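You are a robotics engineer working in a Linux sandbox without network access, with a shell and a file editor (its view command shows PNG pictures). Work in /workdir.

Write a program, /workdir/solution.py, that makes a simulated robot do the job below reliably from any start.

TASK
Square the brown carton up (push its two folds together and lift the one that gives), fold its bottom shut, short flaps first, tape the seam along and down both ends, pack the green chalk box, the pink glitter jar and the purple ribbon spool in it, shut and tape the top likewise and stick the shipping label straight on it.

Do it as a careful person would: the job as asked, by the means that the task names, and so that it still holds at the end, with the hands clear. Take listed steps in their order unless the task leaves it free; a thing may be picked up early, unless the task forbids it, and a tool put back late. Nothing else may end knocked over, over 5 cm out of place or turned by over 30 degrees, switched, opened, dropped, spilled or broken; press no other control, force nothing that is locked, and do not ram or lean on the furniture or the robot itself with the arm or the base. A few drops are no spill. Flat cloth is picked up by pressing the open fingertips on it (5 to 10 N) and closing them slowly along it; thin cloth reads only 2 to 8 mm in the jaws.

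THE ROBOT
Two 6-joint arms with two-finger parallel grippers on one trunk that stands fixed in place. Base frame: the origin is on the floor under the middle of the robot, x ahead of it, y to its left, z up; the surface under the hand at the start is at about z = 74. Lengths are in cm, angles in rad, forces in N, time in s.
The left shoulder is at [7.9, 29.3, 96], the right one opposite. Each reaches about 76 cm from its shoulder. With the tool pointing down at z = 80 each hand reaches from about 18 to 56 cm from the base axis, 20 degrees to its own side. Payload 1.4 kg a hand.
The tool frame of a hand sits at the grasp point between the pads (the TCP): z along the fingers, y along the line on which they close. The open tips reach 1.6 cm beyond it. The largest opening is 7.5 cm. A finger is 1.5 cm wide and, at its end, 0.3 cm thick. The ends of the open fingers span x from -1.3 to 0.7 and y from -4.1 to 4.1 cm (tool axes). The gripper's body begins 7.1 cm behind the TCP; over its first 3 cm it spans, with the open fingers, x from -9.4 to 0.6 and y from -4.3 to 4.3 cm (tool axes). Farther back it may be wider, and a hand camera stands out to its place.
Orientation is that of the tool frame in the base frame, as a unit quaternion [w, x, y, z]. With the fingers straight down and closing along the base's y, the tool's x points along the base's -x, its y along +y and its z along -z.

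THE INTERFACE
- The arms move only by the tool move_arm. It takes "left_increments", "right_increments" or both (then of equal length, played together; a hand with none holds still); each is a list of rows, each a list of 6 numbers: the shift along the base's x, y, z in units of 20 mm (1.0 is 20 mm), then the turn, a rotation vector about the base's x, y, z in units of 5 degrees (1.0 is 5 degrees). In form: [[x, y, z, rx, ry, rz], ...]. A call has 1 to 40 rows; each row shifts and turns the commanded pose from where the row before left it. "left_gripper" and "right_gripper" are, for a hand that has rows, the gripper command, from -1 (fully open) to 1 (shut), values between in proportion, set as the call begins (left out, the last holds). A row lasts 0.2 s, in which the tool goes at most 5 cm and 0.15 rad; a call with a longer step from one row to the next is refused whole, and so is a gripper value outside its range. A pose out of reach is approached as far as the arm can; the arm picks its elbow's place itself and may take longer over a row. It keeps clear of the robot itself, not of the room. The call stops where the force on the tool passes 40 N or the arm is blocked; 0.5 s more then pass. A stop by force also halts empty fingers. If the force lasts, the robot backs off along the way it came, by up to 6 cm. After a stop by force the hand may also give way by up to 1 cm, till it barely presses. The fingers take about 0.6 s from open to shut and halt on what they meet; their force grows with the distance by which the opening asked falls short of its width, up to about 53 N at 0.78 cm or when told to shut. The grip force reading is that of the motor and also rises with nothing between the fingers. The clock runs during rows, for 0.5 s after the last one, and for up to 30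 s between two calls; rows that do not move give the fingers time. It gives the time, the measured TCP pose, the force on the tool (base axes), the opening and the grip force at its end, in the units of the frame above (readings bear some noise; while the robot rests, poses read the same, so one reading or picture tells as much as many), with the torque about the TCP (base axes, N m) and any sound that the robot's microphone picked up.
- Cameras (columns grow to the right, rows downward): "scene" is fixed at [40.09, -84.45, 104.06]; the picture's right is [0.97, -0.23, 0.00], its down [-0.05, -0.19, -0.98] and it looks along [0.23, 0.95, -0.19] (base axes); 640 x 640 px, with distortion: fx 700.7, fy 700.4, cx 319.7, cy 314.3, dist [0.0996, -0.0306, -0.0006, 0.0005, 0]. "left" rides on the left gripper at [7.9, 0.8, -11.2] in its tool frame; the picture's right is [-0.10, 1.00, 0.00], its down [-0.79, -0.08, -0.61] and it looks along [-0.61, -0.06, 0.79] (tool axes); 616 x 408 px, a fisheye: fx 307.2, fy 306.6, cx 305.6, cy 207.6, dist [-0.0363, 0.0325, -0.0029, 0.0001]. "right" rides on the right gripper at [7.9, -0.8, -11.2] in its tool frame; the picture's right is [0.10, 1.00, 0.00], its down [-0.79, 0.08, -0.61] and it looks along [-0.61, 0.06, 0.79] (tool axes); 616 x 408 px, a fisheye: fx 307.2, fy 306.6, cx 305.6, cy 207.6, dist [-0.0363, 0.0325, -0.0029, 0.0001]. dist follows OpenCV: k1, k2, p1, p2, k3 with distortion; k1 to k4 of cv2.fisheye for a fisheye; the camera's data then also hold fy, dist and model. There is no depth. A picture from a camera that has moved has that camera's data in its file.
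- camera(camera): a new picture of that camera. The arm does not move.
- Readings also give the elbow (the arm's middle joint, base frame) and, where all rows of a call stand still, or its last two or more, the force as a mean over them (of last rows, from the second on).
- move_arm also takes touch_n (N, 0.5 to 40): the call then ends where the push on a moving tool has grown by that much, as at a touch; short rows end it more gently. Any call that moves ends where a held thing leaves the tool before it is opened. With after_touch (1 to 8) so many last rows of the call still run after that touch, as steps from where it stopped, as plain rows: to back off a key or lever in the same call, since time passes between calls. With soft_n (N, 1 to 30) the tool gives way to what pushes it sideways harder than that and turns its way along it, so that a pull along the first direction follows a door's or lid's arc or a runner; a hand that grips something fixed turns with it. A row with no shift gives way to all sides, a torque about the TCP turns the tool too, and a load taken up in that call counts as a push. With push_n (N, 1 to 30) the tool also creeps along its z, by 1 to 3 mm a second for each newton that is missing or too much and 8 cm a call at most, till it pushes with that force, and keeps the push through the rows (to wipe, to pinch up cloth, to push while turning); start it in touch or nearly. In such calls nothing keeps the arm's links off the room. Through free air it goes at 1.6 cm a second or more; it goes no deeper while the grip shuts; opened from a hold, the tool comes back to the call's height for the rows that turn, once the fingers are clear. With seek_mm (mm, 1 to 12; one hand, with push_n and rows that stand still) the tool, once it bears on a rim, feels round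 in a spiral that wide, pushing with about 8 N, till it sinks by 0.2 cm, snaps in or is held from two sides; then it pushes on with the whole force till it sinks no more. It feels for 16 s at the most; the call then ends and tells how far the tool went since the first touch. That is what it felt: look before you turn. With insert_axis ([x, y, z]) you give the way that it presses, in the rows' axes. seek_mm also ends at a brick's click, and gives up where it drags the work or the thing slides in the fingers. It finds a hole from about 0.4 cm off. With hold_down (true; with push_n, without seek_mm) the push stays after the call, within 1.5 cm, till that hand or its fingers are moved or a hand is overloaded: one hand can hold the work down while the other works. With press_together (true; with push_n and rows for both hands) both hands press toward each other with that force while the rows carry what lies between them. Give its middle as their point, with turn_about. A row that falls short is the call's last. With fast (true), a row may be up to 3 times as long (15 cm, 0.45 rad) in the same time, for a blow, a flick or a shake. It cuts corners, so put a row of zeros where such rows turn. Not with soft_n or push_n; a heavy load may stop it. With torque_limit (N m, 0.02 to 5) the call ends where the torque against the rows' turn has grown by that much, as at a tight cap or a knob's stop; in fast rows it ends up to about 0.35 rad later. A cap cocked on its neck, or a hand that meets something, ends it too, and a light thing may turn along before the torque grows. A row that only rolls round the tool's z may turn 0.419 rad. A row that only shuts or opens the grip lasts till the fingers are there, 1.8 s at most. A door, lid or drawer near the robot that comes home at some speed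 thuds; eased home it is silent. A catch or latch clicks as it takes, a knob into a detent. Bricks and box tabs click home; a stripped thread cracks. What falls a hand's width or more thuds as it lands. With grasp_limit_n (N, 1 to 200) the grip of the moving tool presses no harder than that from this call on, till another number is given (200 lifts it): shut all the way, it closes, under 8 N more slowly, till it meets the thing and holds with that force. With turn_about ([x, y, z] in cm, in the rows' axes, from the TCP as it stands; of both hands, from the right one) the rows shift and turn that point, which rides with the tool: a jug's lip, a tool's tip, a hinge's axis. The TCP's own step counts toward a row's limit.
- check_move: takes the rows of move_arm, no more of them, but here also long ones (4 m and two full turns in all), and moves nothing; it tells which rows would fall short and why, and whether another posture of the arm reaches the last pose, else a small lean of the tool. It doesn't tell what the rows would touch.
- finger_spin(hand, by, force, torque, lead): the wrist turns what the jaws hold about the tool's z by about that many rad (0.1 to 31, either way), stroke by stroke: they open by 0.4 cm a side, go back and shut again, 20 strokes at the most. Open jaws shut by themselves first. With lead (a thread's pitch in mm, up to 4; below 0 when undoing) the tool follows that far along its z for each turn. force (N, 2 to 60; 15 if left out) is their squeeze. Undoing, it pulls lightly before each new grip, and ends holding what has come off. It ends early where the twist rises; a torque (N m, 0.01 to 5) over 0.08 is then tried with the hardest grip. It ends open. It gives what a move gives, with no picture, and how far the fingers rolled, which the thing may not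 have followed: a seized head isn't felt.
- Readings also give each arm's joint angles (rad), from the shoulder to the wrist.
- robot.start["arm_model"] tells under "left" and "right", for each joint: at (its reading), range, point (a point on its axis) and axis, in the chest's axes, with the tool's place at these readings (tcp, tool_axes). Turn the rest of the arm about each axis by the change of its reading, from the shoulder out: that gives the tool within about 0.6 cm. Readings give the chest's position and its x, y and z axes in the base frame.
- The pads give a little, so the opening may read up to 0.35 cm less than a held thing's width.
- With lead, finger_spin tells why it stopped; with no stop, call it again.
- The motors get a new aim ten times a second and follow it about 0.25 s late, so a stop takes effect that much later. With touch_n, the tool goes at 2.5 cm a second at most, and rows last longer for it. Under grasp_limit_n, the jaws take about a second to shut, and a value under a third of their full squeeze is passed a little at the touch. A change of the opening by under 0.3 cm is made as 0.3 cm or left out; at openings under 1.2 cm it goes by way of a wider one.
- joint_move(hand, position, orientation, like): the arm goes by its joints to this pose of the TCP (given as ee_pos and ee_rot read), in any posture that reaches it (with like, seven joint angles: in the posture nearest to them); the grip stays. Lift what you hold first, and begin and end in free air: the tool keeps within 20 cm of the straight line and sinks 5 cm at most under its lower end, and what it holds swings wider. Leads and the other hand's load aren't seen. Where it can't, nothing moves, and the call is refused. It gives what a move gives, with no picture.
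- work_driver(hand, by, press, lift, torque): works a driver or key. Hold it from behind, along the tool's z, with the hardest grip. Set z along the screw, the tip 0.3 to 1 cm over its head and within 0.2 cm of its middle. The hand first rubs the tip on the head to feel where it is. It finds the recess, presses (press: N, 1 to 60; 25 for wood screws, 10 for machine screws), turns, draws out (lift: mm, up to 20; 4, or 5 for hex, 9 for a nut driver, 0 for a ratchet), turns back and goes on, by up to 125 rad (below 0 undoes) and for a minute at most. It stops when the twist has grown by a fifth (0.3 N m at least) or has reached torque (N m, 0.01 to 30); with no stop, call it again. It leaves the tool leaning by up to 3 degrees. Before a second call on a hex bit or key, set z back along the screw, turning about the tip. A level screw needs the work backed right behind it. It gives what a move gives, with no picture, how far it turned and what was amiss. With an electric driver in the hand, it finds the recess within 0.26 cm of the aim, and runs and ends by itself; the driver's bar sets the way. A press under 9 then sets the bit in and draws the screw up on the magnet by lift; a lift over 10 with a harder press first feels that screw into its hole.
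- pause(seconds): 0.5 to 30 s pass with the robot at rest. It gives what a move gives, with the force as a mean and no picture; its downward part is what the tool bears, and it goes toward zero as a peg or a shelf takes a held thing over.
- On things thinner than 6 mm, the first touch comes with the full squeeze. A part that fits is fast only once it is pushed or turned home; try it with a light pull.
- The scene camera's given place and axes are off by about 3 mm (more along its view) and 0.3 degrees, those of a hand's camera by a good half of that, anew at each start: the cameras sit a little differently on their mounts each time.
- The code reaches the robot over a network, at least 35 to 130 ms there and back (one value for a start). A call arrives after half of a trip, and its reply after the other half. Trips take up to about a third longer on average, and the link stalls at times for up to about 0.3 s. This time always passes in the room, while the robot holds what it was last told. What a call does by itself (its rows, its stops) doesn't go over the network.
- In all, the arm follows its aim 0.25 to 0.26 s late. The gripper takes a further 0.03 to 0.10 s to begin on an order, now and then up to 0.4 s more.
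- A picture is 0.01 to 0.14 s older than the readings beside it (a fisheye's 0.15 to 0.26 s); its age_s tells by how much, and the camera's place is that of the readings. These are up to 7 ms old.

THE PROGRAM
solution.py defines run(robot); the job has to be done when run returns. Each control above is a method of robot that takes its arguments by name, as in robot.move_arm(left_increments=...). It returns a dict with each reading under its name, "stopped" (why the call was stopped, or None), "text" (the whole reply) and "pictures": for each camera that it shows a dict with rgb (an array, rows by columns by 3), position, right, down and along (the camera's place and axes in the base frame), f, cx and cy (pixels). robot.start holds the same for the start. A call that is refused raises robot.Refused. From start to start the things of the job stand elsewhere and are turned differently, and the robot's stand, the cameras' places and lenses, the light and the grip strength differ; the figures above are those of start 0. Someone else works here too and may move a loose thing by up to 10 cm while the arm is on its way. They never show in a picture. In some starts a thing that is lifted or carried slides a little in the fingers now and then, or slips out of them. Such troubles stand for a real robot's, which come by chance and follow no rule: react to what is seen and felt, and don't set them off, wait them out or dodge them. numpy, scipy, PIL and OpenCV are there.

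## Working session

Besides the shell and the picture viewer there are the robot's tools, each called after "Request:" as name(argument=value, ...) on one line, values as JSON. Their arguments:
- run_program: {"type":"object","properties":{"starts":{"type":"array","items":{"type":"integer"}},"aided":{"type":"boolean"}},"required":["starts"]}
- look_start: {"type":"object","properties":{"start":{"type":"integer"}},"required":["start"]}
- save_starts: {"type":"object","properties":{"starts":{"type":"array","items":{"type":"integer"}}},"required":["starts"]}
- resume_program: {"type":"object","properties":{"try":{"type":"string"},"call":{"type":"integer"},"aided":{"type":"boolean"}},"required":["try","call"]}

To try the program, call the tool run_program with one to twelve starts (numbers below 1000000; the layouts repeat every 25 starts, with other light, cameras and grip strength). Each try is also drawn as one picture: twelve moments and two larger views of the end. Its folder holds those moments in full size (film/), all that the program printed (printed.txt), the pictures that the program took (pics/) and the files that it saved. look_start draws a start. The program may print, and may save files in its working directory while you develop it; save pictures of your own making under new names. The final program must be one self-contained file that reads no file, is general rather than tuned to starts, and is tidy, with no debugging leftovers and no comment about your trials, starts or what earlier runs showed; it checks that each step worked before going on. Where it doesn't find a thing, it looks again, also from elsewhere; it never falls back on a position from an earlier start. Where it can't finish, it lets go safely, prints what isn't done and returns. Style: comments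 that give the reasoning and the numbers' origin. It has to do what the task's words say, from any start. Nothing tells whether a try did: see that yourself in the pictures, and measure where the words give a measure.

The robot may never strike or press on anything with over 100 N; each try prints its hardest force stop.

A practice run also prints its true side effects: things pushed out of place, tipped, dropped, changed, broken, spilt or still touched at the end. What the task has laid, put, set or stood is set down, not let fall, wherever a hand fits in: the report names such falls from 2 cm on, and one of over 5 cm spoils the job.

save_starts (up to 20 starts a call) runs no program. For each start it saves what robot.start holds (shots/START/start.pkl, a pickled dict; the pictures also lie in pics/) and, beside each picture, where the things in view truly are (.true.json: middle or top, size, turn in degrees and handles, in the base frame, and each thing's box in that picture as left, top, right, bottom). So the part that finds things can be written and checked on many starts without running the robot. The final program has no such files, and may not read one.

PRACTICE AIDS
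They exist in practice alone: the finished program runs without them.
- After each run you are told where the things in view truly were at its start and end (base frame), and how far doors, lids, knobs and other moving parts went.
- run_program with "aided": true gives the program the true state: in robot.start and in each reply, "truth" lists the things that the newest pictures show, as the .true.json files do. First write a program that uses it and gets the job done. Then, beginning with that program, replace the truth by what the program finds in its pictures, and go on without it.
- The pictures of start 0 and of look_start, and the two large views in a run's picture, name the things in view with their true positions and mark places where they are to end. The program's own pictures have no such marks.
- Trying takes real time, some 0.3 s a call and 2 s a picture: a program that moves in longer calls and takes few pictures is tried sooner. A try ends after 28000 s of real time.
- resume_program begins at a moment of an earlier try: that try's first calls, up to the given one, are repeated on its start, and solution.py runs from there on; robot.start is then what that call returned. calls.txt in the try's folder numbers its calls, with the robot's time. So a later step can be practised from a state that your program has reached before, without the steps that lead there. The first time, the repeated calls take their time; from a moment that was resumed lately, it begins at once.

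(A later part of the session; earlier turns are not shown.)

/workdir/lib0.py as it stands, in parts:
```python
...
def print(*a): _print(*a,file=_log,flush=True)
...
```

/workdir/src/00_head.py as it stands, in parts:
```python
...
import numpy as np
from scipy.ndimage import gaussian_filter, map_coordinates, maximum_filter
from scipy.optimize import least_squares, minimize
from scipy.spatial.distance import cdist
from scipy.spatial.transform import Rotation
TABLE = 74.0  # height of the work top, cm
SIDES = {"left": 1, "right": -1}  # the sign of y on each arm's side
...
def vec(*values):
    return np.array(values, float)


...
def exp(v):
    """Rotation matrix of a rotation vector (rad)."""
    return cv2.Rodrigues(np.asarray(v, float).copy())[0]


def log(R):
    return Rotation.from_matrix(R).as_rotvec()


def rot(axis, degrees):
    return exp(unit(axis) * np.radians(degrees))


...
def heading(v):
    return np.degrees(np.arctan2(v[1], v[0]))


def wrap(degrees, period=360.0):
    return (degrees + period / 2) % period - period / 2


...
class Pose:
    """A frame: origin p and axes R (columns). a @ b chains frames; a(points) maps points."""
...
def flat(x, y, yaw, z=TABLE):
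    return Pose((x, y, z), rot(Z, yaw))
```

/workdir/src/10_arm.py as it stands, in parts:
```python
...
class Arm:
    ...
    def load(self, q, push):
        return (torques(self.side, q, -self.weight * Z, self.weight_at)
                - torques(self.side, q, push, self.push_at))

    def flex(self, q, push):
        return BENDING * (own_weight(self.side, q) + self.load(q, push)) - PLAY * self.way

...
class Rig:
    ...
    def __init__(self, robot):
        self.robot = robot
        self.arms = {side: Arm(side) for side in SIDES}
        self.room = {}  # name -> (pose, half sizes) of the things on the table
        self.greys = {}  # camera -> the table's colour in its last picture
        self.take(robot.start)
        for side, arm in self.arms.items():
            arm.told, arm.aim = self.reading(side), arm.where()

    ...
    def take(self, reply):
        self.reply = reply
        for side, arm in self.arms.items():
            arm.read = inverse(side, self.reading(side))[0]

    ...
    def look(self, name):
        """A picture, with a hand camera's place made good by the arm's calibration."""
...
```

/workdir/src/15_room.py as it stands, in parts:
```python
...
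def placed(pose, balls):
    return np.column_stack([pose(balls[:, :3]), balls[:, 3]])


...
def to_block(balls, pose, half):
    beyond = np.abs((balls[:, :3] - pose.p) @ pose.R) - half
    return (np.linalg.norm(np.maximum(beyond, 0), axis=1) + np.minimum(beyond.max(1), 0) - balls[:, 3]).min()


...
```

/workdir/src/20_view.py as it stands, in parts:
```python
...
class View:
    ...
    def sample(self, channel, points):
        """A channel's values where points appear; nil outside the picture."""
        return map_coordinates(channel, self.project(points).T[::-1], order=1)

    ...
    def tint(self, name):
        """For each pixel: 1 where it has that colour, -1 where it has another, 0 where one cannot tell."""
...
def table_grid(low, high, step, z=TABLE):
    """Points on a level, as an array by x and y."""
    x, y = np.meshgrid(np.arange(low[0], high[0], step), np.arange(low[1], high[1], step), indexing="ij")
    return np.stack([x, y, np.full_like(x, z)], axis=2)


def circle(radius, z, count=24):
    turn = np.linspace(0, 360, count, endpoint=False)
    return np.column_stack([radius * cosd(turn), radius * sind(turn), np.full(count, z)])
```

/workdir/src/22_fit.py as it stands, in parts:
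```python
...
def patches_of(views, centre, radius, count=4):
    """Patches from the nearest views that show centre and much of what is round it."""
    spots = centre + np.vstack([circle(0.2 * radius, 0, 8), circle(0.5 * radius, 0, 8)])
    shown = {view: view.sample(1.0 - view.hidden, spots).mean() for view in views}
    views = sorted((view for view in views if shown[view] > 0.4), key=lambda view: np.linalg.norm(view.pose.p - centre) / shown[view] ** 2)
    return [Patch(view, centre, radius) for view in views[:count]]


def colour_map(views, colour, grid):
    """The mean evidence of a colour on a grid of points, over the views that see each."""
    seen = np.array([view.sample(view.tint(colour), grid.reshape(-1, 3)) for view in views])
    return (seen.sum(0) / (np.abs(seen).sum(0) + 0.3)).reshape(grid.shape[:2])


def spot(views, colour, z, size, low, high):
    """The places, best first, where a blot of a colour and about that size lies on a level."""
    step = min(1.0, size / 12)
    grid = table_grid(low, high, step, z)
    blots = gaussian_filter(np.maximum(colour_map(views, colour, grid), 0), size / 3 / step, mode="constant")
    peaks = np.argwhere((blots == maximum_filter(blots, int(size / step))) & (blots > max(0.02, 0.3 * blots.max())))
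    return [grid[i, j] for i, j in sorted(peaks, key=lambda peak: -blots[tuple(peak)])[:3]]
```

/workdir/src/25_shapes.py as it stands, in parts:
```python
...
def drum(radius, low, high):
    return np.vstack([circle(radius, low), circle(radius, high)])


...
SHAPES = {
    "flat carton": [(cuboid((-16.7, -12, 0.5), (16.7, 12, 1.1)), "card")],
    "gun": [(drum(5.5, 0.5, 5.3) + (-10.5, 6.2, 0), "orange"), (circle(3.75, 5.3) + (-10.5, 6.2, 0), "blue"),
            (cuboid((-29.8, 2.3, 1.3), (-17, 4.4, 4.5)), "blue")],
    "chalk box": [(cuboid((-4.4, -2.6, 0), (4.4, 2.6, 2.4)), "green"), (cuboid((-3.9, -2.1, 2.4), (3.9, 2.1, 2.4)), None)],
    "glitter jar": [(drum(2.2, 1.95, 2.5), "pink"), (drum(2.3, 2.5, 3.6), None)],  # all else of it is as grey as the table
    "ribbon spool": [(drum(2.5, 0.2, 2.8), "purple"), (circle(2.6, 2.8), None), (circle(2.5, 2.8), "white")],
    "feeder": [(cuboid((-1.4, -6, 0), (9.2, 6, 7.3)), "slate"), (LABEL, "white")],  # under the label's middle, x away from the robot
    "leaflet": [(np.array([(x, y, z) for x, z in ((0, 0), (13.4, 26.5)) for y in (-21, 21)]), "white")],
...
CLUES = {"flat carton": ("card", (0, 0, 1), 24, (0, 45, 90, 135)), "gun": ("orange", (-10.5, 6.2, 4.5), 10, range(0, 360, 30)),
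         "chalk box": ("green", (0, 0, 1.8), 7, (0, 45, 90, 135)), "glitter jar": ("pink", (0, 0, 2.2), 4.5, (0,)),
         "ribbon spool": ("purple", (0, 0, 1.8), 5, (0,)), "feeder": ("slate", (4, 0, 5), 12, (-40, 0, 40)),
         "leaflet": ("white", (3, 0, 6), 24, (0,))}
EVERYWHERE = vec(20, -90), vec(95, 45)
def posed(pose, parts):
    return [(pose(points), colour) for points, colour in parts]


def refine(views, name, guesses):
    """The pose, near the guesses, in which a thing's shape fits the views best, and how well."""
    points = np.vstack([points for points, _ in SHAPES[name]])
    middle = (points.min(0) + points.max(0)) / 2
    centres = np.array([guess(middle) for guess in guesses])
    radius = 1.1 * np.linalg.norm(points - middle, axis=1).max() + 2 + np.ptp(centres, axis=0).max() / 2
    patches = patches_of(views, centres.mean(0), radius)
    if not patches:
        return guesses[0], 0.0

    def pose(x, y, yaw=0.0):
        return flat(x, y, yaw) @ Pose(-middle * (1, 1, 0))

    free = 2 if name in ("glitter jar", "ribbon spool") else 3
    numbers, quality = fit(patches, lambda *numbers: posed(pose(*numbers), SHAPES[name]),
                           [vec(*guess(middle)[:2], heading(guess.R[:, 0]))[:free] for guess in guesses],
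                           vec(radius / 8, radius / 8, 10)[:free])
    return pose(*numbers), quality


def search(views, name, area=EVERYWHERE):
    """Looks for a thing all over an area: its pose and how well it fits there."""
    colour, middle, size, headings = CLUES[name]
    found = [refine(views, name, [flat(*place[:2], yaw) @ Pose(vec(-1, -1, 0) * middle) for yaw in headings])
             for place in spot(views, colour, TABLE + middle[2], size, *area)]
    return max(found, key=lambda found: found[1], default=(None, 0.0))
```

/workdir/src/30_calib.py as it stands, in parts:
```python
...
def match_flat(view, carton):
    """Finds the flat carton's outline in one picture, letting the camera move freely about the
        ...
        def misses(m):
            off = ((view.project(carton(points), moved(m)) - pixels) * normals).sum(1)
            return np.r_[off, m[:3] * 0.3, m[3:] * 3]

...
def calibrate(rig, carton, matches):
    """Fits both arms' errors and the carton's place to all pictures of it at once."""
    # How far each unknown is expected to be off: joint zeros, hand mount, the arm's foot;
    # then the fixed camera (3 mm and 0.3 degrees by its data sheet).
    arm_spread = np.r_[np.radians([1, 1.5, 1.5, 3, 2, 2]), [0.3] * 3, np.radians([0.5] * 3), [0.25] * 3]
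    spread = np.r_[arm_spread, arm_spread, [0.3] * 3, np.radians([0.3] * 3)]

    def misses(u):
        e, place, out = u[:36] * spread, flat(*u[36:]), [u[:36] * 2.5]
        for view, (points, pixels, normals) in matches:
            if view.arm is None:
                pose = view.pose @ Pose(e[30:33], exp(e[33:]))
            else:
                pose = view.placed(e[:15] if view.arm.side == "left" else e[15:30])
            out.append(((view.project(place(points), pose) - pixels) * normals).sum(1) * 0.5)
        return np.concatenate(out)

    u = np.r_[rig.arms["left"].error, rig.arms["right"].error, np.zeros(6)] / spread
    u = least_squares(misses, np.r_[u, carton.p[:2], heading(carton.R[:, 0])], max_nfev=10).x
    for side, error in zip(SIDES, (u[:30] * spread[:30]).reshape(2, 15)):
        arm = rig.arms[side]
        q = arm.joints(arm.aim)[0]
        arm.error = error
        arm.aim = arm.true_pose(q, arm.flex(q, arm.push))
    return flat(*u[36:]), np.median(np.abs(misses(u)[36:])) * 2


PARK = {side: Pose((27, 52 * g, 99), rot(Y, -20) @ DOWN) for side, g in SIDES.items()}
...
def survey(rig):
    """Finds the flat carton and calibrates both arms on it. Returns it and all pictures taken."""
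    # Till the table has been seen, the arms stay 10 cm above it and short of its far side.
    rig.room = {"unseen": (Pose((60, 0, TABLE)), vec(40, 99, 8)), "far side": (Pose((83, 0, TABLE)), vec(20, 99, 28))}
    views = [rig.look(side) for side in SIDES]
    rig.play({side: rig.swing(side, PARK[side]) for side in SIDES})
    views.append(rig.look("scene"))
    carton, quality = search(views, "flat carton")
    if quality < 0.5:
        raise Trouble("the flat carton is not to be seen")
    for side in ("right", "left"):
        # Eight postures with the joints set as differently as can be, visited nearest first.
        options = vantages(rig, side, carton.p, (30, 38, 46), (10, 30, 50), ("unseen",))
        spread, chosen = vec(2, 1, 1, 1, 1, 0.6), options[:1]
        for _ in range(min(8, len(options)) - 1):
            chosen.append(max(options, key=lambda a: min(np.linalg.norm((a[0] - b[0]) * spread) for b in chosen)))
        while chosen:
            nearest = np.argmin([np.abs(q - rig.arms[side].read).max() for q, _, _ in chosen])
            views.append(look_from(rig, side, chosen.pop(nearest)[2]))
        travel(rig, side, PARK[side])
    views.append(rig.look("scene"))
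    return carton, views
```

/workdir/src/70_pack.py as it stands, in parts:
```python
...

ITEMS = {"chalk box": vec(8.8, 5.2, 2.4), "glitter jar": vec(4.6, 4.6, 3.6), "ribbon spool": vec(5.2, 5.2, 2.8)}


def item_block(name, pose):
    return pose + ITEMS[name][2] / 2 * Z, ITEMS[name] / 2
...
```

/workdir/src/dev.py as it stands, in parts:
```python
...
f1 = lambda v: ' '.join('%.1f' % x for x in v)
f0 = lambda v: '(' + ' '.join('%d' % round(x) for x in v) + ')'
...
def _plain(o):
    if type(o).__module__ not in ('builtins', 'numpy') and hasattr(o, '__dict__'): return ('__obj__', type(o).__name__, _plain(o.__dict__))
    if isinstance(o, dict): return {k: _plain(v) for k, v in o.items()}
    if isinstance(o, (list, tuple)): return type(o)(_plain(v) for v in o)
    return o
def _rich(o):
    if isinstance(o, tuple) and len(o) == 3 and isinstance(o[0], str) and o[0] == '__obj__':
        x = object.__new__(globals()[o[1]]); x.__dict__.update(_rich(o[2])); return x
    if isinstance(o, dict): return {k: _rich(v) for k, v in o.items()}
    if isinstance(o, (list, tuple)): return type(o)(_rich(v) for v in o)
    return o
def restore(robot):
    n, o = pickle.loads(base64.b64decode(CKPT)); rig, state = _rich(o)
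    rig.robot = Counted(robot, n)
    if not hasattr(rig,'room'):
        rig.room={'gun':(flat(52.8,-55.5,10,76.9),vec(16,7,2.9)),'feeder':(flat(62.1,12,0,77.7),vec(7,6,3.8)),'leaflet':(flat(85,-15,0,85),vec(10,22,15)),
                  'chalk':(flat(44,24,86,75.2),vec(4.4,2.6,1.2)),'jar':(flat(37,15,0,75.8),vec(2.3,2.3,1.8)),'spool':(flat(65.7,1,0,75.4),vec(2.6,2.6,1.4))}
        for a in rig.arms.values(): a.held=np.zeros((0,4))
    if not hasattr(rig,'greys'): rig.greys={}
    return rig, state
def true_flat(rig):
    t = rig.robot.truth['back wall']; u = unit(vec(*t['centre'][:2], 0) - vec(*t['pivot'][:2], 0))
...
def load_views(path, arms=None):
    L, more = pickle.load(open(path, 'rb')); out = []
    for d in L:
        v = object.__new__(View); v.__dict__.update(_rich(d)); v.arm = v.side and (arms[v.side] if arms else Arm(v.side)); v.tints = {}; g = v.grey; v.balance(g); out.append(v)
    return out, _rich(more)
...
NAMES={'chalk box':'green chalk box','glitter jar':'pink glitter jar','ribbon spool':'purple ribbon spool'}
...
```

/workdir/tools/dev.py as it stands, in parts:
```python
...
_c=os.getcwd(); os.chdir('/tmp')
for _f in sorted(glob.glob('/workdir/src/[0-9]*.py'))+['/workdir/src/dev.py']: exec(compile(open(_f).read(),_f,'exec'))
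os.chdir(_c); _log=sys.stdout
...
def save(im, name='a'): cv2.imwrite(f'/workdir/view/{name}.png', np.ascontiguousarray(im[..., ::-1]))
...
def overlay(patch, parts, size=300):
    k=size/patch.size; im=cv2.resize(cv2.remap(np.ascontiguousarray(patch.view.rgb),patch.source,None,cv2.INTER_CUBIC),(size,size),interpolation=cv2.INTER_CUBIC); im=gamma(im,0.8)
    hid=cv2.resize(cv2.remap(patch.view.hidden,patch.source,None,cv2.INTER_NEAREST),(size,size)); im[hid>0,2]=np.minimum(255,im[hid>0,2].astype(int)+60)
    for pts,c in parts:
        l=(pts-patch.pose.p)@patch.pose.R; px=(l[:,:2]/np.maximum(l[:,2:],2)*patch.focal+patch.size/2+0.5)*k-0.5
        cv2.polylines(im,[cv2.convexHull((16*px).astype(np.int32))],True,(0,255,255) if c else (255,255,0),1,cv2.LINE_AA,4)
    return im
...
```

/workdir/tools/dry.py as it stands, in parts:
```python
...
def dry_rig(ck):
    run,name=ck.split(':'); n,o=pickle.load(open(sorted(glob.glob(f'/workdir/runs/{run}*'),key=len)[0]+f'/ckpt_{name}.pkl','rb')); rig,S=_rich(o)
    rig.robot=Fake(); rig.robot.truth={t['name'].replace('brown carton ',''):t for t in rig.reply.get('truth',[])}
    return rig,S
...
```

```bash
cd /workdir; python3 - <<'E'
s=open('src/30_calib.py').read()
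s=s.replace('''        arm.aim = arm.true_pose(q, arm.flex(q, arm.push))
    return flat(*u[36:]), np.median(np.abs(misses(u)[36:])) * 2
''','''        arm.aim = arm.true_pose(q, arm.flex(q, arm.push))
    rig.scene_error = Pose(u[30:33] * spread[30:33], exp(u[33:36] * spread[33:]))
    return flat(*u[36:]), np.median(np.abs(misses(u)[36:])) * 2
''')
s=s.replace('''    views.append(rig.look("scene"))
    return carton, views
''','''    views.append(rig.look("scene"))
    return calibrated(rig, carton, views)


def calibrated(rig, carton, views):
    # Only the slots between the flaps tell its two ends apart.
    options = [(turned, [(view, match) for view in views if (match := match_flat(view, turned))])
               for turned in (carton, carton @ Pose(R=rot(Z, 180)))]
    carton, matches = max(options, key=lambda option: sum(len(match[0]) for _, match in option[1]))
    carton, miss = calibrate(rig, carton, matches)
    for view in views:
        view.pose = view.placed(view.arm.error) if view.arm else view.pose @ rig.scene_error
    return carton, views
''')
open('src/30_calib.py','w').write(s)
s=open('src/10_arm.py').read()
s=s.replace('''        self.take(robot.start)
''','''        self.scene_error = Pose()  # where the fixed camera is, from where it is said to be
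        self.take(robot.start)
''')
s=s.replace('''        for side, arm in self.arms.items():
            hand = placed(''','''        if name not in SIDES:
            view.pose = view.pose @ self.scene_error
        for side, arm in self.arms.items():
            hand = placed(''')
open('src/10_arm.py','w').write(s)
s=open('src/dev.py').read()
s=s.replace("    if not hasattr(rig,'greys'): rig.greys={}\n","    if not hasattr(rig,'greys'): rig.greys={}\n    if not hasattr(rig,'scene_error'): rig.scene_error=Pose()\n")
open('src/dev.py','w').write(s)

s=open('src/22_fit.py').read()
s+='''

def find_rim(views, radius, z, low, high, barred):
    """Where a level circle of that radius best follows the edges in the views, light on dark or
    dark on light, and the share of it that does. barred: colours that rule a place out."""
    step = 0.12  # a pixel at the usual distance
    grid = table_grid(low, high, step, z)
    offsets = np.arange(-radius - 0.3, radius + 0.3001, step)
    offsets = offsets[:, None] + 1j * offsets[None] - (offsets[0] + offsets[-1]) / 2 * (1 + 1j)
    ring = np.exp(-((np.abs(offsets) - radius) / 0.12) ** 2)
    ring /= ring.sum()
    # Doubled angles make the sense of an edge immaterial.
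    normals, total, weight = ring * np.exp(-2j * np.angle(offsets)), 0, 0.3
    for view in views:
        light, seen = (view.sample(channel, grid.reshape(-1, 3)).reshape(grid.shape[:2]) for channel in (view.light, 1.0 - view.hidden))
        along_x, along_y = np.gradient(gaussian_filter(np.log(light + 0.05), 0.8))
        edges = (along_x + 1j * along_y) ** 2 / (along_x ** 2 + along_y ** 2 + 0.012 ** 2) * (minimum_filter(seen, 5) > 0.99)
        # Pictures taken from different postures agree to about 0.3 cm.
        score = fftconvolve(edges, normals, "same").real
        total = total + 0.2 * score + 0.8 * maximum_filter(score, 3 if len(views) < 3 else 7).clip(0)
        weight = weight + fftconvolve(seen, ring, "same")
    score = total / weight
    for colour in barred:
        score -= 2 * gaussian_filter(np.maximum(colour_map(views, colour, grid[::4, ::4]), 0), 3).repeat(4, 0).repeat(4, 1)[:len(grid), :grid.shape[1]]
    score = gaussian_filter(score, 1.5)
    find_rim.map = score
    return grid[np.unravel_index(score.argmax(), score.shape)], score.max()
'''
open('src/22_fit.py','w').write(s)
s=open('src/00_head.py').read()
s=s.replace('maximum_filter\n','maximum_filter, minimum_filter\n').replace('from scipy.spatial.distance','from scipy.signal import fftconvolve\nfrom scipy.spatial.distance')
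open('src/00_head.py','w').write(s)
E
cat >> tools/dry.py <<'E'
def surveyed(k,run='066'):
    """calibrated rig, views, carton, truth of a saved survey (cached)"""
    rig,S=dry_rig(f'{run}_start{k}:raw'); V,M=load_views(f'/workdir/runs/{run}_start{k}/survey.pkl',rig.arms); f=f'/tmp/cal_{run}_{k}.pkl'
    if os.path.exists(f):
        errs,poses,c,rig.scene_error=_rich(pickle.load(open(f,'rb')))
        for a,e in zip(rig.arms.values(),errs): a.error=e
        for v,p in zip(V,poses): v.pose=p
    else:
        c,V=calibrated(rig,M['carton'],V); pickle.dump(_plain(([a.error for a in rig.arms.values()],[v.pose for v in V],c,rig.scene_error)),open(f,'wb'))
    return rig,V,c,M['truth']
TRUE={**NAMES,'gun':'blue tape gun','feeder':'shipping label'}
def true_pose(T,n):
    t=T.get(TRUE.get(n))
    if t is None: return None
    p=flat(*t['centre'][:2],t['yaw']+90*(n=='feeder'))
    return p@Pose((14.15,-5.05,0)) if n=='gun' else p
E
cat > /tmp/e.py <<'E'
exec(open('/workdir/tools/dry.py').read())
import time
ims=[]
for k in (1,6,11,16,18,19,24):
    rig,V,c,T=surveyed(k); out=f'{k}: '
    for n in ('chalk box','glitter jar','ribbon spool','gun','feeder','leaflet'):
        t0=time.time(); tr=true_pose(T,n)
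        if n=='glitter jar':
            p,q=find_rim(V,2.3,77.6,vec(22,-35),vec(75,42),('purple','green','card','slate')); p=flat(*p[:2],0); ims.append(np.clip(find_rim.map[::-2,::-2]*500,0,255).astype(np.uint8))
        else: p,q=search(V,n)
        out+=f' | {n[:2]} '+('None' if p is None else (f'{f1((p.p-tr.p)[:2])} {wrap(heading(p.R[:,0])-heading(tr.R[:,0]),180)*(n[0] in "cf" or n=="gun"):.0f}' if tr else f'at {f0(p.p[:2])} {heading(p.R[:,0]):.0f}')+f' q{q:.2f} {time.time()-t0:.0f}s')
    print(out)
cv2.imwrite('/workdir/view/a.png',grid(ims,4))
E
python3 /tmp/e.py
```

```text
1:  | ch -0.9 -0.2 -0 q0.74 0s | gl 11.0 -4.4 -0 q0.59 3s | ri -0.9 -0.5 0 q0.46 0s | gu -1.1 -1.0 -1 q0.70 1s | fe -1.1 -0.7 3 q0.63 0s | le at (79 -19) -7 q0.64 0s
6:  | ch -0.4 -0.1 -0 q0.72 0s | gl -7.1 10.5 -0 q0.59 3s | ri -0.3 0.5 0 q0.46 0s | gu 0.5 -0.4 -1 q0.72 1s | fe -1.3 -0.2 1 q0.74 0s | le at (71 -12) 2 q0.67 0s
11:  | ch -1.1 0.7 0 q0.66 0s | gl 16.7 21.6 -0 q0.70 2s | ri -1.2 0.9 -0 q0.56 0s | gu -0.3 0.4 -3 q0.71 1s | fe -1.7 0.6 1 q0.68 0s | le at (81 -37) 4 q0.62 0s
16:  | ch -1.1 0.9 1 q0.74 0s | gl 16.0 -22.8 0 q0.61 2s | ri -1.1 1.0 -0 q0.52 0s | gu 0.1 0.5 -1 q0.67 1s | fe -1.0 0.2 1 q0.74 1s | le at (77 -22) -7 q0.66 1s
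18:  | ch -1.1 0.6 3 q0.69 0s | gl -0.6 0.4 0 q0.71 3s | ri -0.7 0.4 -0 q0.40 0s | gu 0.3 0.7 1 q0.71 1s | fe -1.2 0.5 1 q0.66 0s | le at (75 -22) 7 q0.63 0s
19:  | ch -0.7 0.4 -0 q0.68 0s | gl -4.5 10.3 0 q0.68 3s | ri -1.0 0.9 -0 q0.54 0s | gu 0.3 0.2 -2 q0.71 1s | fe -1.0 0.8 1 q0.80 0s | le at (68 -18) 6 q0.60 0s
24:  | ch -0.0 0.0 -3 q0.68 1s | gl -18.3 33.0 -0 q0.67 3s | ri None | gu -0.7 -0.4 -2 q0.71 1s | fe -0.1 0.3 1 q0.78 0s | le at (67 -27) -9 q0.67 0s
```

```bash
cd /workdir; cat > /tmp/e.py <<'E'
exec(open('/workdir/tools/dry.py').read())
ims=[]
for k,off in ((24,(-0.1,0.1)),(1,(-0.9,-0.3)),(19,(-0.8,0.6))):
    rig,V,c,T=surveyed(k)
    for n in ('ribbon spool','glitter jar'):
        tr=true_pose(T,n)+vec(*off,0); P=patches_of(V,tr.p+1.5*Z,4.5,6)
        row=[overlay(p,posed(tr,SHAPES[n]) if i%2 else [],190) for i,p in enumerate(P)]
        ims+=row+[row[0]*0]*(6-len(row))
save(grid(ims,6))
E
rm -f view/a.png; python3 /tmp/e.py && ls view
```

```text
a.png
b.png
```

View /workdir/view/a.png

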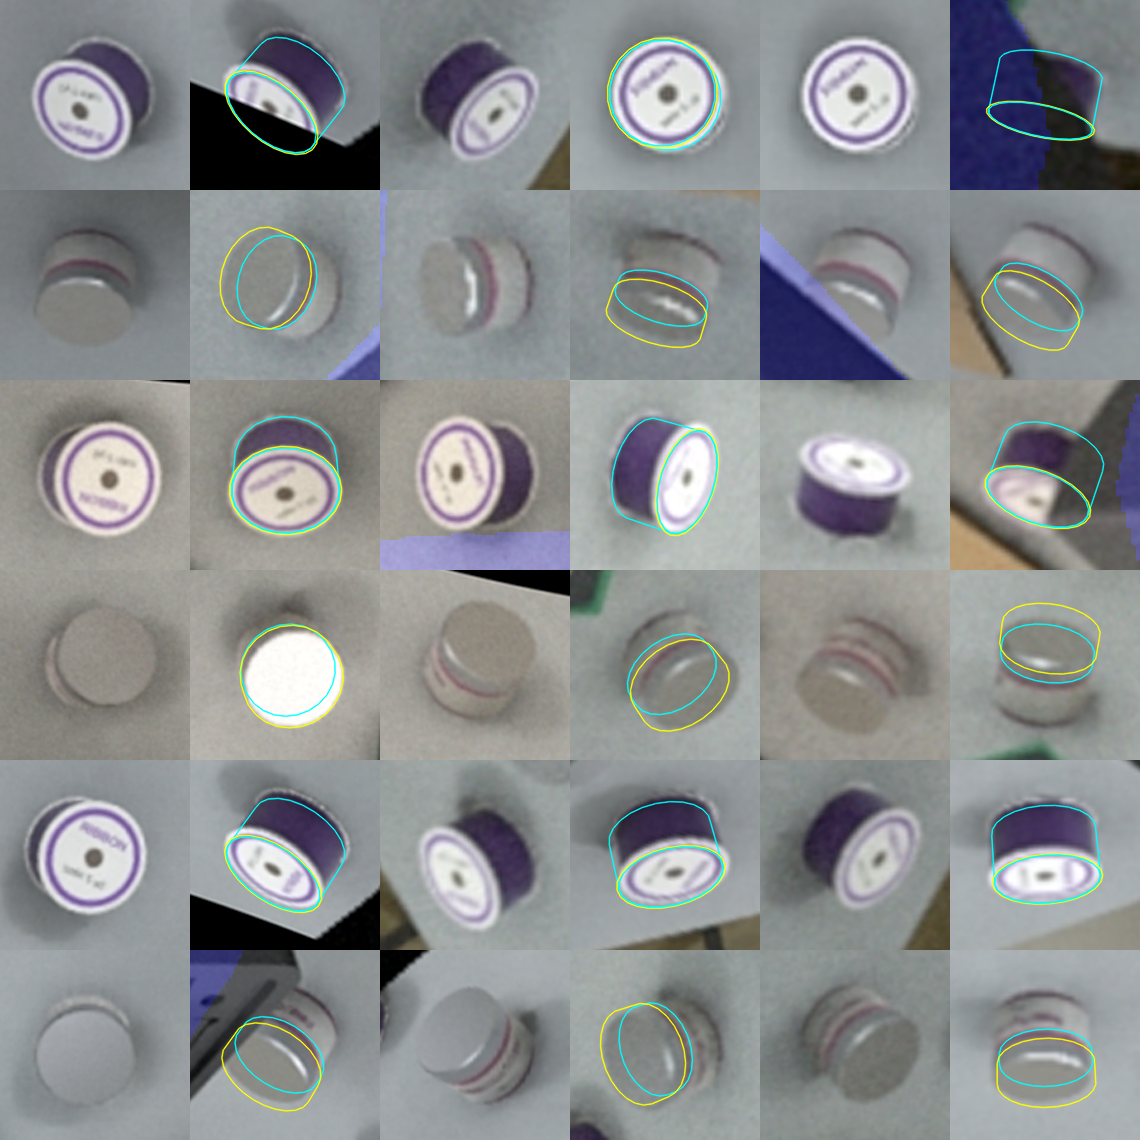

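```bash
cd /workdir; python3 - <<'E'
s=open('src/22_fit.py').read()
i=s.index('def spot(')
s=s[:i]+'''def peaks(grid, score, apart, least):
    """The grid points, best first, that have the highest score within apart steps."""
    found = np.argwhere((score == maximum_filter(score, int(apart))) & (score > least))
    return [(grid[i, j], score[i, j]) for i, j in sorted(found, key=lambda peak: -score[tuple(peak)])]


def blots(views, colour, z, size, area):
    """The three likeliest places where a blot of a colour and about that size lies on a level."""
    step = min(1.0, size / 12)
    grid = table_grid(*area, step, z)
    score = gaussian_filter(np.maximum(colour_map(views, colour, grid), 0), size / 3 / step, mode="constant")
    return [place for place, _ in peaks(grid, score, size / step, max(0.02, 0.3 * score.max()))[:3]]


def rims(views, radius, z, area):
    """The places where a level circle of that radius follows edges in the views, light on dark
    or dark on light, each with the share of the circle that does."""
    step = 0.12  # a pixel at the usual distance
    grid, reach = table_grid(*area, step, z), int(radius / step) + 3
    offsets = step * (np.arange(-reach, reach + 1)[:, None] + 1j * np.arange(-reach, reach + 1))
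    ring = np.exp(-((np.abs(offsets) - radius) / step) ** 2)
    ring /= ring.sum()
    # Doubled angles make the sense of an edge immaterial.
    normals, total, weight = ring * np.exp(-2j * np.angle(offsets)), 0, 0.3
    for view in views:
        light, seen = (view.sample(channel, grid.reshape(-1, 3)).reshape(grid.shape[:2]) for channel in (view.light, 1.0 - view.hidden))
        along_x, along_y = np.gradient(gaussian_filter(np.log(light + 0.05), 0.8))
        # A step of 3 % in brightness, about the grain's height, counts half.
        edges = (along_x + 1j * along_y) ** 2 / (along_x ** 2 + along_y ** 2 + 0.012 ** 2) * (minimum_filter(seen, 5) > 0.99)
        # Pictures taken from different postures agree to about 0.3 cm.
        score = fftconvolve(edges, normals, "same").real
        total = total + 0.2 * score + 0.8 * maximum_filter(score, 3 if len(views) < 3 else 7).clip(0)
        weight = weight + fftconvolve(seen, ring, "same")
    return peaks(grid, gaussian_filter(total / weight, 1.5), radius / step, 0.2)[:8]
'''
open('src/22_fit.py','w').write(s)
s=open('src/25_shapes.py').read()
s=s.replace('''    "glitter jar": [(drum(2.2, 1.95, 2.5), "pink"), (drum(2.3, 2.5, 3.6), None)],  # all else of it is as grey as the table
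    "ribbon spool": [(drum(2.5, 0.2, 2.8), "purple"), (circle(2.6, 2.8), None), (circle(2.5, 2.8), "white")],
''','')
s=s.replace('''(0, 45, 90, 135)), "glitter jar": ("pink", (0, 0, 2.2), 4.5, (0,)),
         "ribbon spool": ("purple", (0, 0, 1.8), 5, (0,)), "feeder"''','''(0, 45, 90, 135)), "feeder"''')
s=s.replace('''    free = 2 if name in ("glitter jar", "ribbon spool") else 3
''','').replace('''heading(guess.R[:, 0]))[:free] for''','''heading(guess.R[:, 0])) for''').replace('10)[:free])','10))').replace('yaw=0.0):','yaw):')
s=s.replace('''LABEL = ''','''ITEMS = {"chalk box": vec(8.8, 5.2, 2.4), "glitter jar": vec(4.6, 4.6, 3.6), "ribbon spool": vec(5.2, 5.2, 2.8)}
LABEL = ''')
i=s.index('def search(')
s=s[:i]+'''def search_round(views, name, area):
    """The jar is nearly as grey as the table, so both round things are found by the rim of their
    top: the spool's has purple in it, the jar's no colour at all."""
    radius = ITEMS[name][0] / 2
    for place, share in rims(views, radius, TABLE + ITEMS[name][2], area):
        top = place + np.array([circle(part * radius, 0) for part in (0.3, 0.6, 0.8)])
        purple, *others = (np.maximum(colour_map(views, colour, top), 0).mean() for colour in ("purple", "green", "blue", "orange", "card", "slate"))
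        if max(others) < 0.2 and (purple > 0.05) == (name == "ribbon spool"):
            return flat(*place[:2], 0), share
    return None, 0.0


def search(views, name, area=EVERYWHERE):
    """Looks for a thing all over an area: its pose and how well it fits there."""
    if name not in SHAPES:
        return search_round(views, name, area)
    colour, middle, size, headings = CLUES[name]
    found = [refine(views, name, [flat(*place[:2], yaw) @ Pose(vec(-1, -1, 0) * middle) for yaw in headings])
             for place in blots(views, colour, TABLE + middle[2], size, area)]
    return max(found, key=lambda found: found[1], default=(None, 0.0))
'''
open('src/25_shapes.py','w').write(s)
s=open('src/70_pack.py').read()
s=s.replace('''ITEMS = {"chalk box": vec(8.8, 5.2, 2.4), "glitter jar": vec(4.6, 4.6, 3.6), "ribbon spool": vec(5.2, 5.2, 2.8)}


''','\n')
open('src/70_pack.py','w').write(s)
E
cat > /tmp/e.py <<'E'
exec(open('/workdir/tools/dry.py').read())
import time
ims=[]
for k in (1,6,11,16,18,19,24):
    rig,V,c,T=surveyed(k); out=f'{k}: '
    for n in ('glitter jar','ribbon spool'):
        t0=time.time(); tr=true_pose(T,n)
        p,q=search(V,n)
        out+=f' | {n[:2]} '+('None' if p is None else f'{f1((p.p-tr.p)[:2])} q{q:.2f} {time.time()-t0:.0f}s')
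        near=sorted(V,key=lambda v:np.linalg.norm(v.pose.p-tr.p))[:4]
        for v in near:
            p1,q=search([v],n,(tr.p[:2]-13,tr.p[:2]+13)); out+=' [-]' if p1 is None else ' [%.1f %.2f]'%(np.linalg.norm(p1.p-p.p),q)
    print(out)
    g=table_grid(vec(10,-100),vec(110,60),0.6)
    m=np.dstack([colour_map(V,c_,g) for c_ in ('floor','table','white')])[::-1,::-1]
    ims.append(np.clip(m*255,0,255).astype(np.uint8))
save(grid(ims,4))
E
rm -f view/a.png; python3 /tmp/e.py
```

```text
Traceback (most recent call last):
  File "/tmp/e.py", line 12, in <module>
    p1,q=search([v],n,(tr.p[:2]-13,tr.p[:2]+13)); out+=' [-]' if p1 is None else ' [%.1f %.2f]'%(np.linalg.norm(p1.p-p.p),q)
                                                                                                                     ^^^
AttributeError: 'NoneType' object has no attribute 'p'
```

View /workdir/view/a.png

```text
The path /workdir/view/a.png does not exist. Please provide a valid path.
```

```bash
cd /workdir; cat > /tmp/f.py <<'E'
exec(open('/workdir/tools/dry.py').read())
for k in (1,19):
  rig,V,c,T=surveyed(k)
  for name in ('glitter jar','ribbon spool'):
    radius = ITEMS[name][0] / 2; print(name,true_pose(T,name).p)
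    for place, share in rims(V, radius, TABLE + ITEMS[name][2], EVERYWHERE)[:4]:
        top = place + np.array([circle(part * radius, 0) for part in (0.3, 0.6, 0.8)])
        print('  ',place,'%.2f'%share,vec(*[np.maximum(colour_map(V, colour, top), 0).mean() for colour in ("purple", "green", "blue", "orange", "card", "slate")]),
         vec(*[np.mean([(v.sample(v.tint(colour),top.reshape(-1,3))>0).mean() for v in V]) for colour in ("purple", "green", "blue", "orange", "card", "slate")]))
E
python3 /tmp/f.py
```

```text
glitter jar [45.7  5.6 74. ]
   [56.6  1.2 77.6] 0.59 [0. 0. 0. 0. 0. 0.] [0.02 0.   0.   0.   0.   0.  ]
   [44.6   5.28 77.6 ] 0.58 [0. 0. 0. 0. 0. 0.] [0. 0. 0. 0. 0. 0.]
   [ 77.96 -29.64  77.6 ] 0.46 [0. 0. 0. 0. 0. 0.] [0.   0.   0.   0.   0.02 0.  ]
   [36.2 -4.8 77.6] 0.29 [0.   0.02 0.   0.   0.   0.  ] [0.   0.04 0.   0.   0.01 0.  ]
ribbon spool [58.4  2.  74. ]
   [57.44  1.56 76.8 ] 0.71 [0. 0. 0. 0. 0. 0.] [0.04 0.   0.   0.   0.   0.  ]
   [44.84  5.64 76.8 ] 0.49 [0. 0. 0. 0. 0. 0.] [0. 0. 0. 0. 0. 0.]
   [ 78.56 -29.88  76.8 ] 0.43 [0. 0. 0. 0. 0. 0.] [0.   0.   0.   0.   0.03 0.  ]
   [39.8  -4.08 76.8 ] 0.41 [0.   0.01 0.   0.   0.   0.  ] [0.   0.05 0.   0.   0.   0.  ]
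glitter jar [35.6 20.8 74. ]
   [31.04 31.08 77.6 ] 0.67 [0. 0. 0. 0. 0. 0.] [0.01 0.   0.   0.   0.   0.  ]
   [34.64 20.76 77.6 ] 0.55 [0. 0. 0. 0. 0. 0.] [0. 0. 0. 0. 0. 0.]
   [ 67.88 -27.84  77.6 ] 0.37 [0. 0. 0. 0. 0. 0.] [0.   0.   0.   0.   0.06 0.  ]
   [38.72 10.2  77.6 ] 0.31 [0.   0.01 0.   0.   0.   0.  ] [0.   0.08 0.   0.   0.   0.  ]
ribbon spool [32.4 32.1 74. ]
   [31.4  32.64 76.8 ] 0.69 [0. 0. 0. 0. 0. 0.] [0.01 0.   0.   0.   0.   0.  ]
   [39.56 11.28 76.8 ] 0.45 [0.   0.02 0.   0.   0.   0.  ] [0.   0.05 0.   0.   0.   0.  ]
   [35.   21.84 76.8 ] 0.44 [0. 0. 0. 0. 0. 0.] [0. 0. 0. 0. 0. 0.]
   [42.68 10.56 76.8 ] 0.44 [0.   0.01 0.   0.   0.   0.  ] [0.   0.04 0.   0.   0.   0.  ]
```

```bash
cd /workdir; cat > /tmp/f.py <<'E'
exec(open('/workdir/tools/dry.py').read())
for k in (1,6,19,24):
  rig,V,c,T=surveyed(k)
  for name in ('glitter jar','ribbon spool'):
    radius = ITEMS[name][0] / 2; print(name,true_pose(T,name).p)
    for place, share in rims(V, radius, TABLE + ITEMS[name][2], EVERYWHERE)[:3]:
        top = place + np.vstack([circle(part * radius, 0) for part in (0.2, 0.5, 0.72, 0.8,0.88)])
        W=[v for v in V if v.sample(1.0-v.hidden,top).min()>0.9]
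        S=np.array([(np.percentile(v.sample(v.chroma[...,1],top),85),np.percentile(np.abs([v.sample(v.chroma[...,i],top) for i in (0,1)]),92),np.divide(*np.percentile(v.sample(v.light,top),(10,90))), np.median(v.sample(v.light,top))) for v in W])
        print('  ',f0(place[:2]),'%.2f'%share,len(W),np.percentile(S,15,axis=0),np.median(S,0),np.percentile(S,85,axis=0))
E
python3 /tmp/f.py
```

```text
glitter jar [45.7  5.6 74. ]
   (57 1) 0.59 9 [0.08 0.08 0.59 1.26] [0.11 0.12 0.67 1.34] [0.14 0.16 0.77 1.4 ]
   (45 5) 0.58 6 [-0.02  0.04  0.83  0.77] [-0.    0.06  0.9   0.82] [0.01 0.06 0.95 1.13]
   (78 -30) 0.46 14 [-0.05  0.07  0.7   1.24] [-0.05  0.1   0.86  1.3 ] [-0.04  0.2   0.94  1.31]
ribbon spool [58.4  2.  74. ]
   (57 2) 0.71 9 [0.11 0.11 0.55 1.18] [0.14 0.14 0.69 1.27] [0.24 0.24 0.75 1.37]
   (45 6) 0.49 6 [-0.    0.04  0.69  0.77] [0.01 0.06 0.8  0.82] [0.04 0.08 0.84 1.12]
   (79 -30) 0.43 13 [-0.05  0.08  0.72  1.25] [-0.05  0.1   0.86  1.29] [-0.04  0.16  0.91  1.31]
glitter jar [44.8  2.6 74. ]
   (38 13) 0.58 9 [0.12 0.12 0.54 1.32] [0.16 0.16 0.62 1.4 ] [0.17 0.23 0.65 1.44]
   (44 2) 0.49 11 [-0.03  0.04  0.82  0.78] [-0.02  0.05  0.89  0.86] [0.03 0.07 0.95 1.19]
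   (71 -22) 0.42 8 [-0.04  0.06  0.79  1.3 ] [-0.04  0.08  0.94  1.32] [-0.04  0.14  0.96  1.37]
ribbon spool [38.6 14.2 74. ]
   (38 14) 0.74 8 [0.15 0.15 0.53 1.23] [0.18 0.18 0.61 1.31] [0.29 0.29 0.66 1.33]
   (71 -22) 0.43 8 [-0.04  0.06  0.7   1.29] [-0.04  0.09  0.89  1.31] [-0.04  0.13  0.93  1.35]
   (44 3) 0.41 11 [-0.    0.05  0.67  0.78] [0.01 0.06 0.81 0.86] [0.03 0.09 0.86 1.17]
glitter jar [35.6 20.8 74. ]
   (31 31) 0.67 9 [0.08 0.1  0.53 1.22] [0.1  0.1  0.7  1.32] [0.14 0.14 0.74 1.36]
   (35 21) 0.55 11 [-0.02  0.03  0.68  0.75] [-0.    0.05  0.76  0.78] [0.01 0.06 0.86 0.9 ]
   (68 -28) 0.37 8 [-0.05  0.1   0.63  1.15] [-0.05  0.21  0.67  1.21] [-0.05  0.25  0.86  1.25]
ribbon spool [32.4 32.1 74. ]
   (31 33) 0.69 9 [0.09 0.1  0.63 1.18] [0.11 0.11 0.69 1.25] [0.14 0.15 0.74 1.37]
   (40 11) 0.45 7 [-0.03  0.23  0.42  0.62] [-0.02  0.3   0.53  0.63] [0.   0.39 0.59 0.65]
   (35 22) 0.44 11 [0.   0.03 0.68 0.76] [0.01 0.05 0.75 0.78] [0.01 0.06 0.81 0.9 ]
glitter jar [ 53.7 -16.4  74. ]
   (35 17) 0.68 4 [0.12 0.13 0.59 1.27] [0.16 0.16 0.6  1.33] [0.18 0.17 0.67 1.33]
   (53 -16) 0.48 7 [-0.02  0.04  0.85  0.88] [-0.02  0.05  0.91  0.89] [-0.01  0.05  0.96  0.93]
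   (65 -37) 0.48 15 [-0.05  0.06  0.71  1.23] [-0.05  0.09  0.91  1.3 ] [-0.04  0.13  0.97  1.37]
ribbon spool [35.6 16.8 74. ]
   (36 17) 0.73 4 [0.16 0.16 0.6  1.17] [0.19 0.19 0.61 1.2 ] [0.21 0.21 0.64 1.24]
   (66 -37) 0.46 15 [-0.05  0.08  0.51  1.18] [-0.05  0.09  0.86  1.3 ] [-0.04  0.41  0.93  1.36]
   (39 0) 0.43 8 [-0.01  0.27  0.37  0.5 ] [0.   0.35 0.39 0.56] [0.   0.4  0.48 0.58]
```

```bash
cd /workdir; python3 - <<'E'
s=open('src/25_shapes.py').read()
i=s.index('def search_round(');j=s.index('    colour, middle, size, headings')
s=s[:i]+'''def search_round(views, name, area, taken):
    """The jar is nearly as grey as the table, so both round things are found by the rim of their
    top. The spool's has a purple ring (log B/G over 0.1), the jar's no colour at all."""
    radius = ITEMS[name][0] / 2
    for place, share in rims(views, radius, TABLE + ITEMS[name][2], area):
        top = place + np.vstack([circle(part * radius, 0) for part in (0.2, 0.5, 0.72, 0.8, 0.88)])
        hues = [[view.sample(view.chroma[..., k], top) for k in (0, 1)] for view in views if view.sample(1.0 - view.hidden, top).mean() > 0.6]
        if hues and all(to_block(vec(*place, 1)[None], *block) > 0 for block in taken):
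            purple, colourful = np.median([(np.percentile(hue[1], 85), np.percentile(np.abs(hue), 85)) for hue in hues], 0)
            if purple > 0.06 if name == "ribbon spool" else purple < 0.05 and colourful < 0.12:
                return flat(*place[:2], 0), share
    return None, 0.0


def search(views, name, area=EVERYWHERE, taken=()):
    """Looks for a thing all over an area, but not in the blocks that are taken by others.
    Returns its pose and how well it fits there."""
    if name not in SHAPES:
        return search_round(views, name, area, taken)
'''+s[j:]
open('src/25_shapes.py','w').write(s)
E
sed -i 's/p,q=search(V,n)/p,q=search(V,n,(vec(20,-35),vec(64,42)))/' /tmp/e.py
rm -f view/a.png; python3 /tmp/e.py
```

```text
1:  | gl -1.1 -0.3 q0.57 2s [12.1 0.35] [-] [2.1 0.54] [0.4 0.48] | ri -1.0 -0.4 q0.71 3s [-] [0.1 0.70] [0.2 0.68] [0.2 0.63]
6:  | gl -0.9 -0.4 q0.50 2s [0.4 0.37] [-] [16.0 0.25] [1.6 0.33] | ri -0.7 -0.2 q0.74 1s [-] [-] [0.4 0.44] [0.1 0.63]
11:  | gl -1.1 0.5 q0.59 2s [0.2 0.45] [0.3 0.59] [0.2 0.61] [0.2 0.64] | ri -1.2 1.1 q0.70 1s [-] [-] [-] [-]
16:  | gl -1.2 0.7 q0.52 2s [1.4 0.37] [13.9 0.27] [12.3 0.31] [12.4 0.31] | ri -1.1 1.1 q0.75 2s [0.2 0.55] [-] [0.2 0.70] [-]
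18:  | gl -0.6 0.3 q0.71 1s [0.2 0.57] [0.1 0.55] [0.1 0.65] [5.5 0.21] | ri -0.8 0.6 q0.80 1s [0.3 0.68] [2.9 0.24] [0.3 0.62] [0.2 0.69]
19:  | gl -1.0 -0.0 q0.56 1s [14.1 0.22] [8.0 0.23] [16.5 0.21] [-] | ri -1.0 0.5 q0.69 2s [-] [-] [-] [0.4 0.69]
24:  | gl -0.6 -0.0 q0.48 1s [-] [14.2 0.44] [0.3 0.37] [-] | ri 0.0 -0.1 q0.73 2s [-] [-] [-] [-]
```

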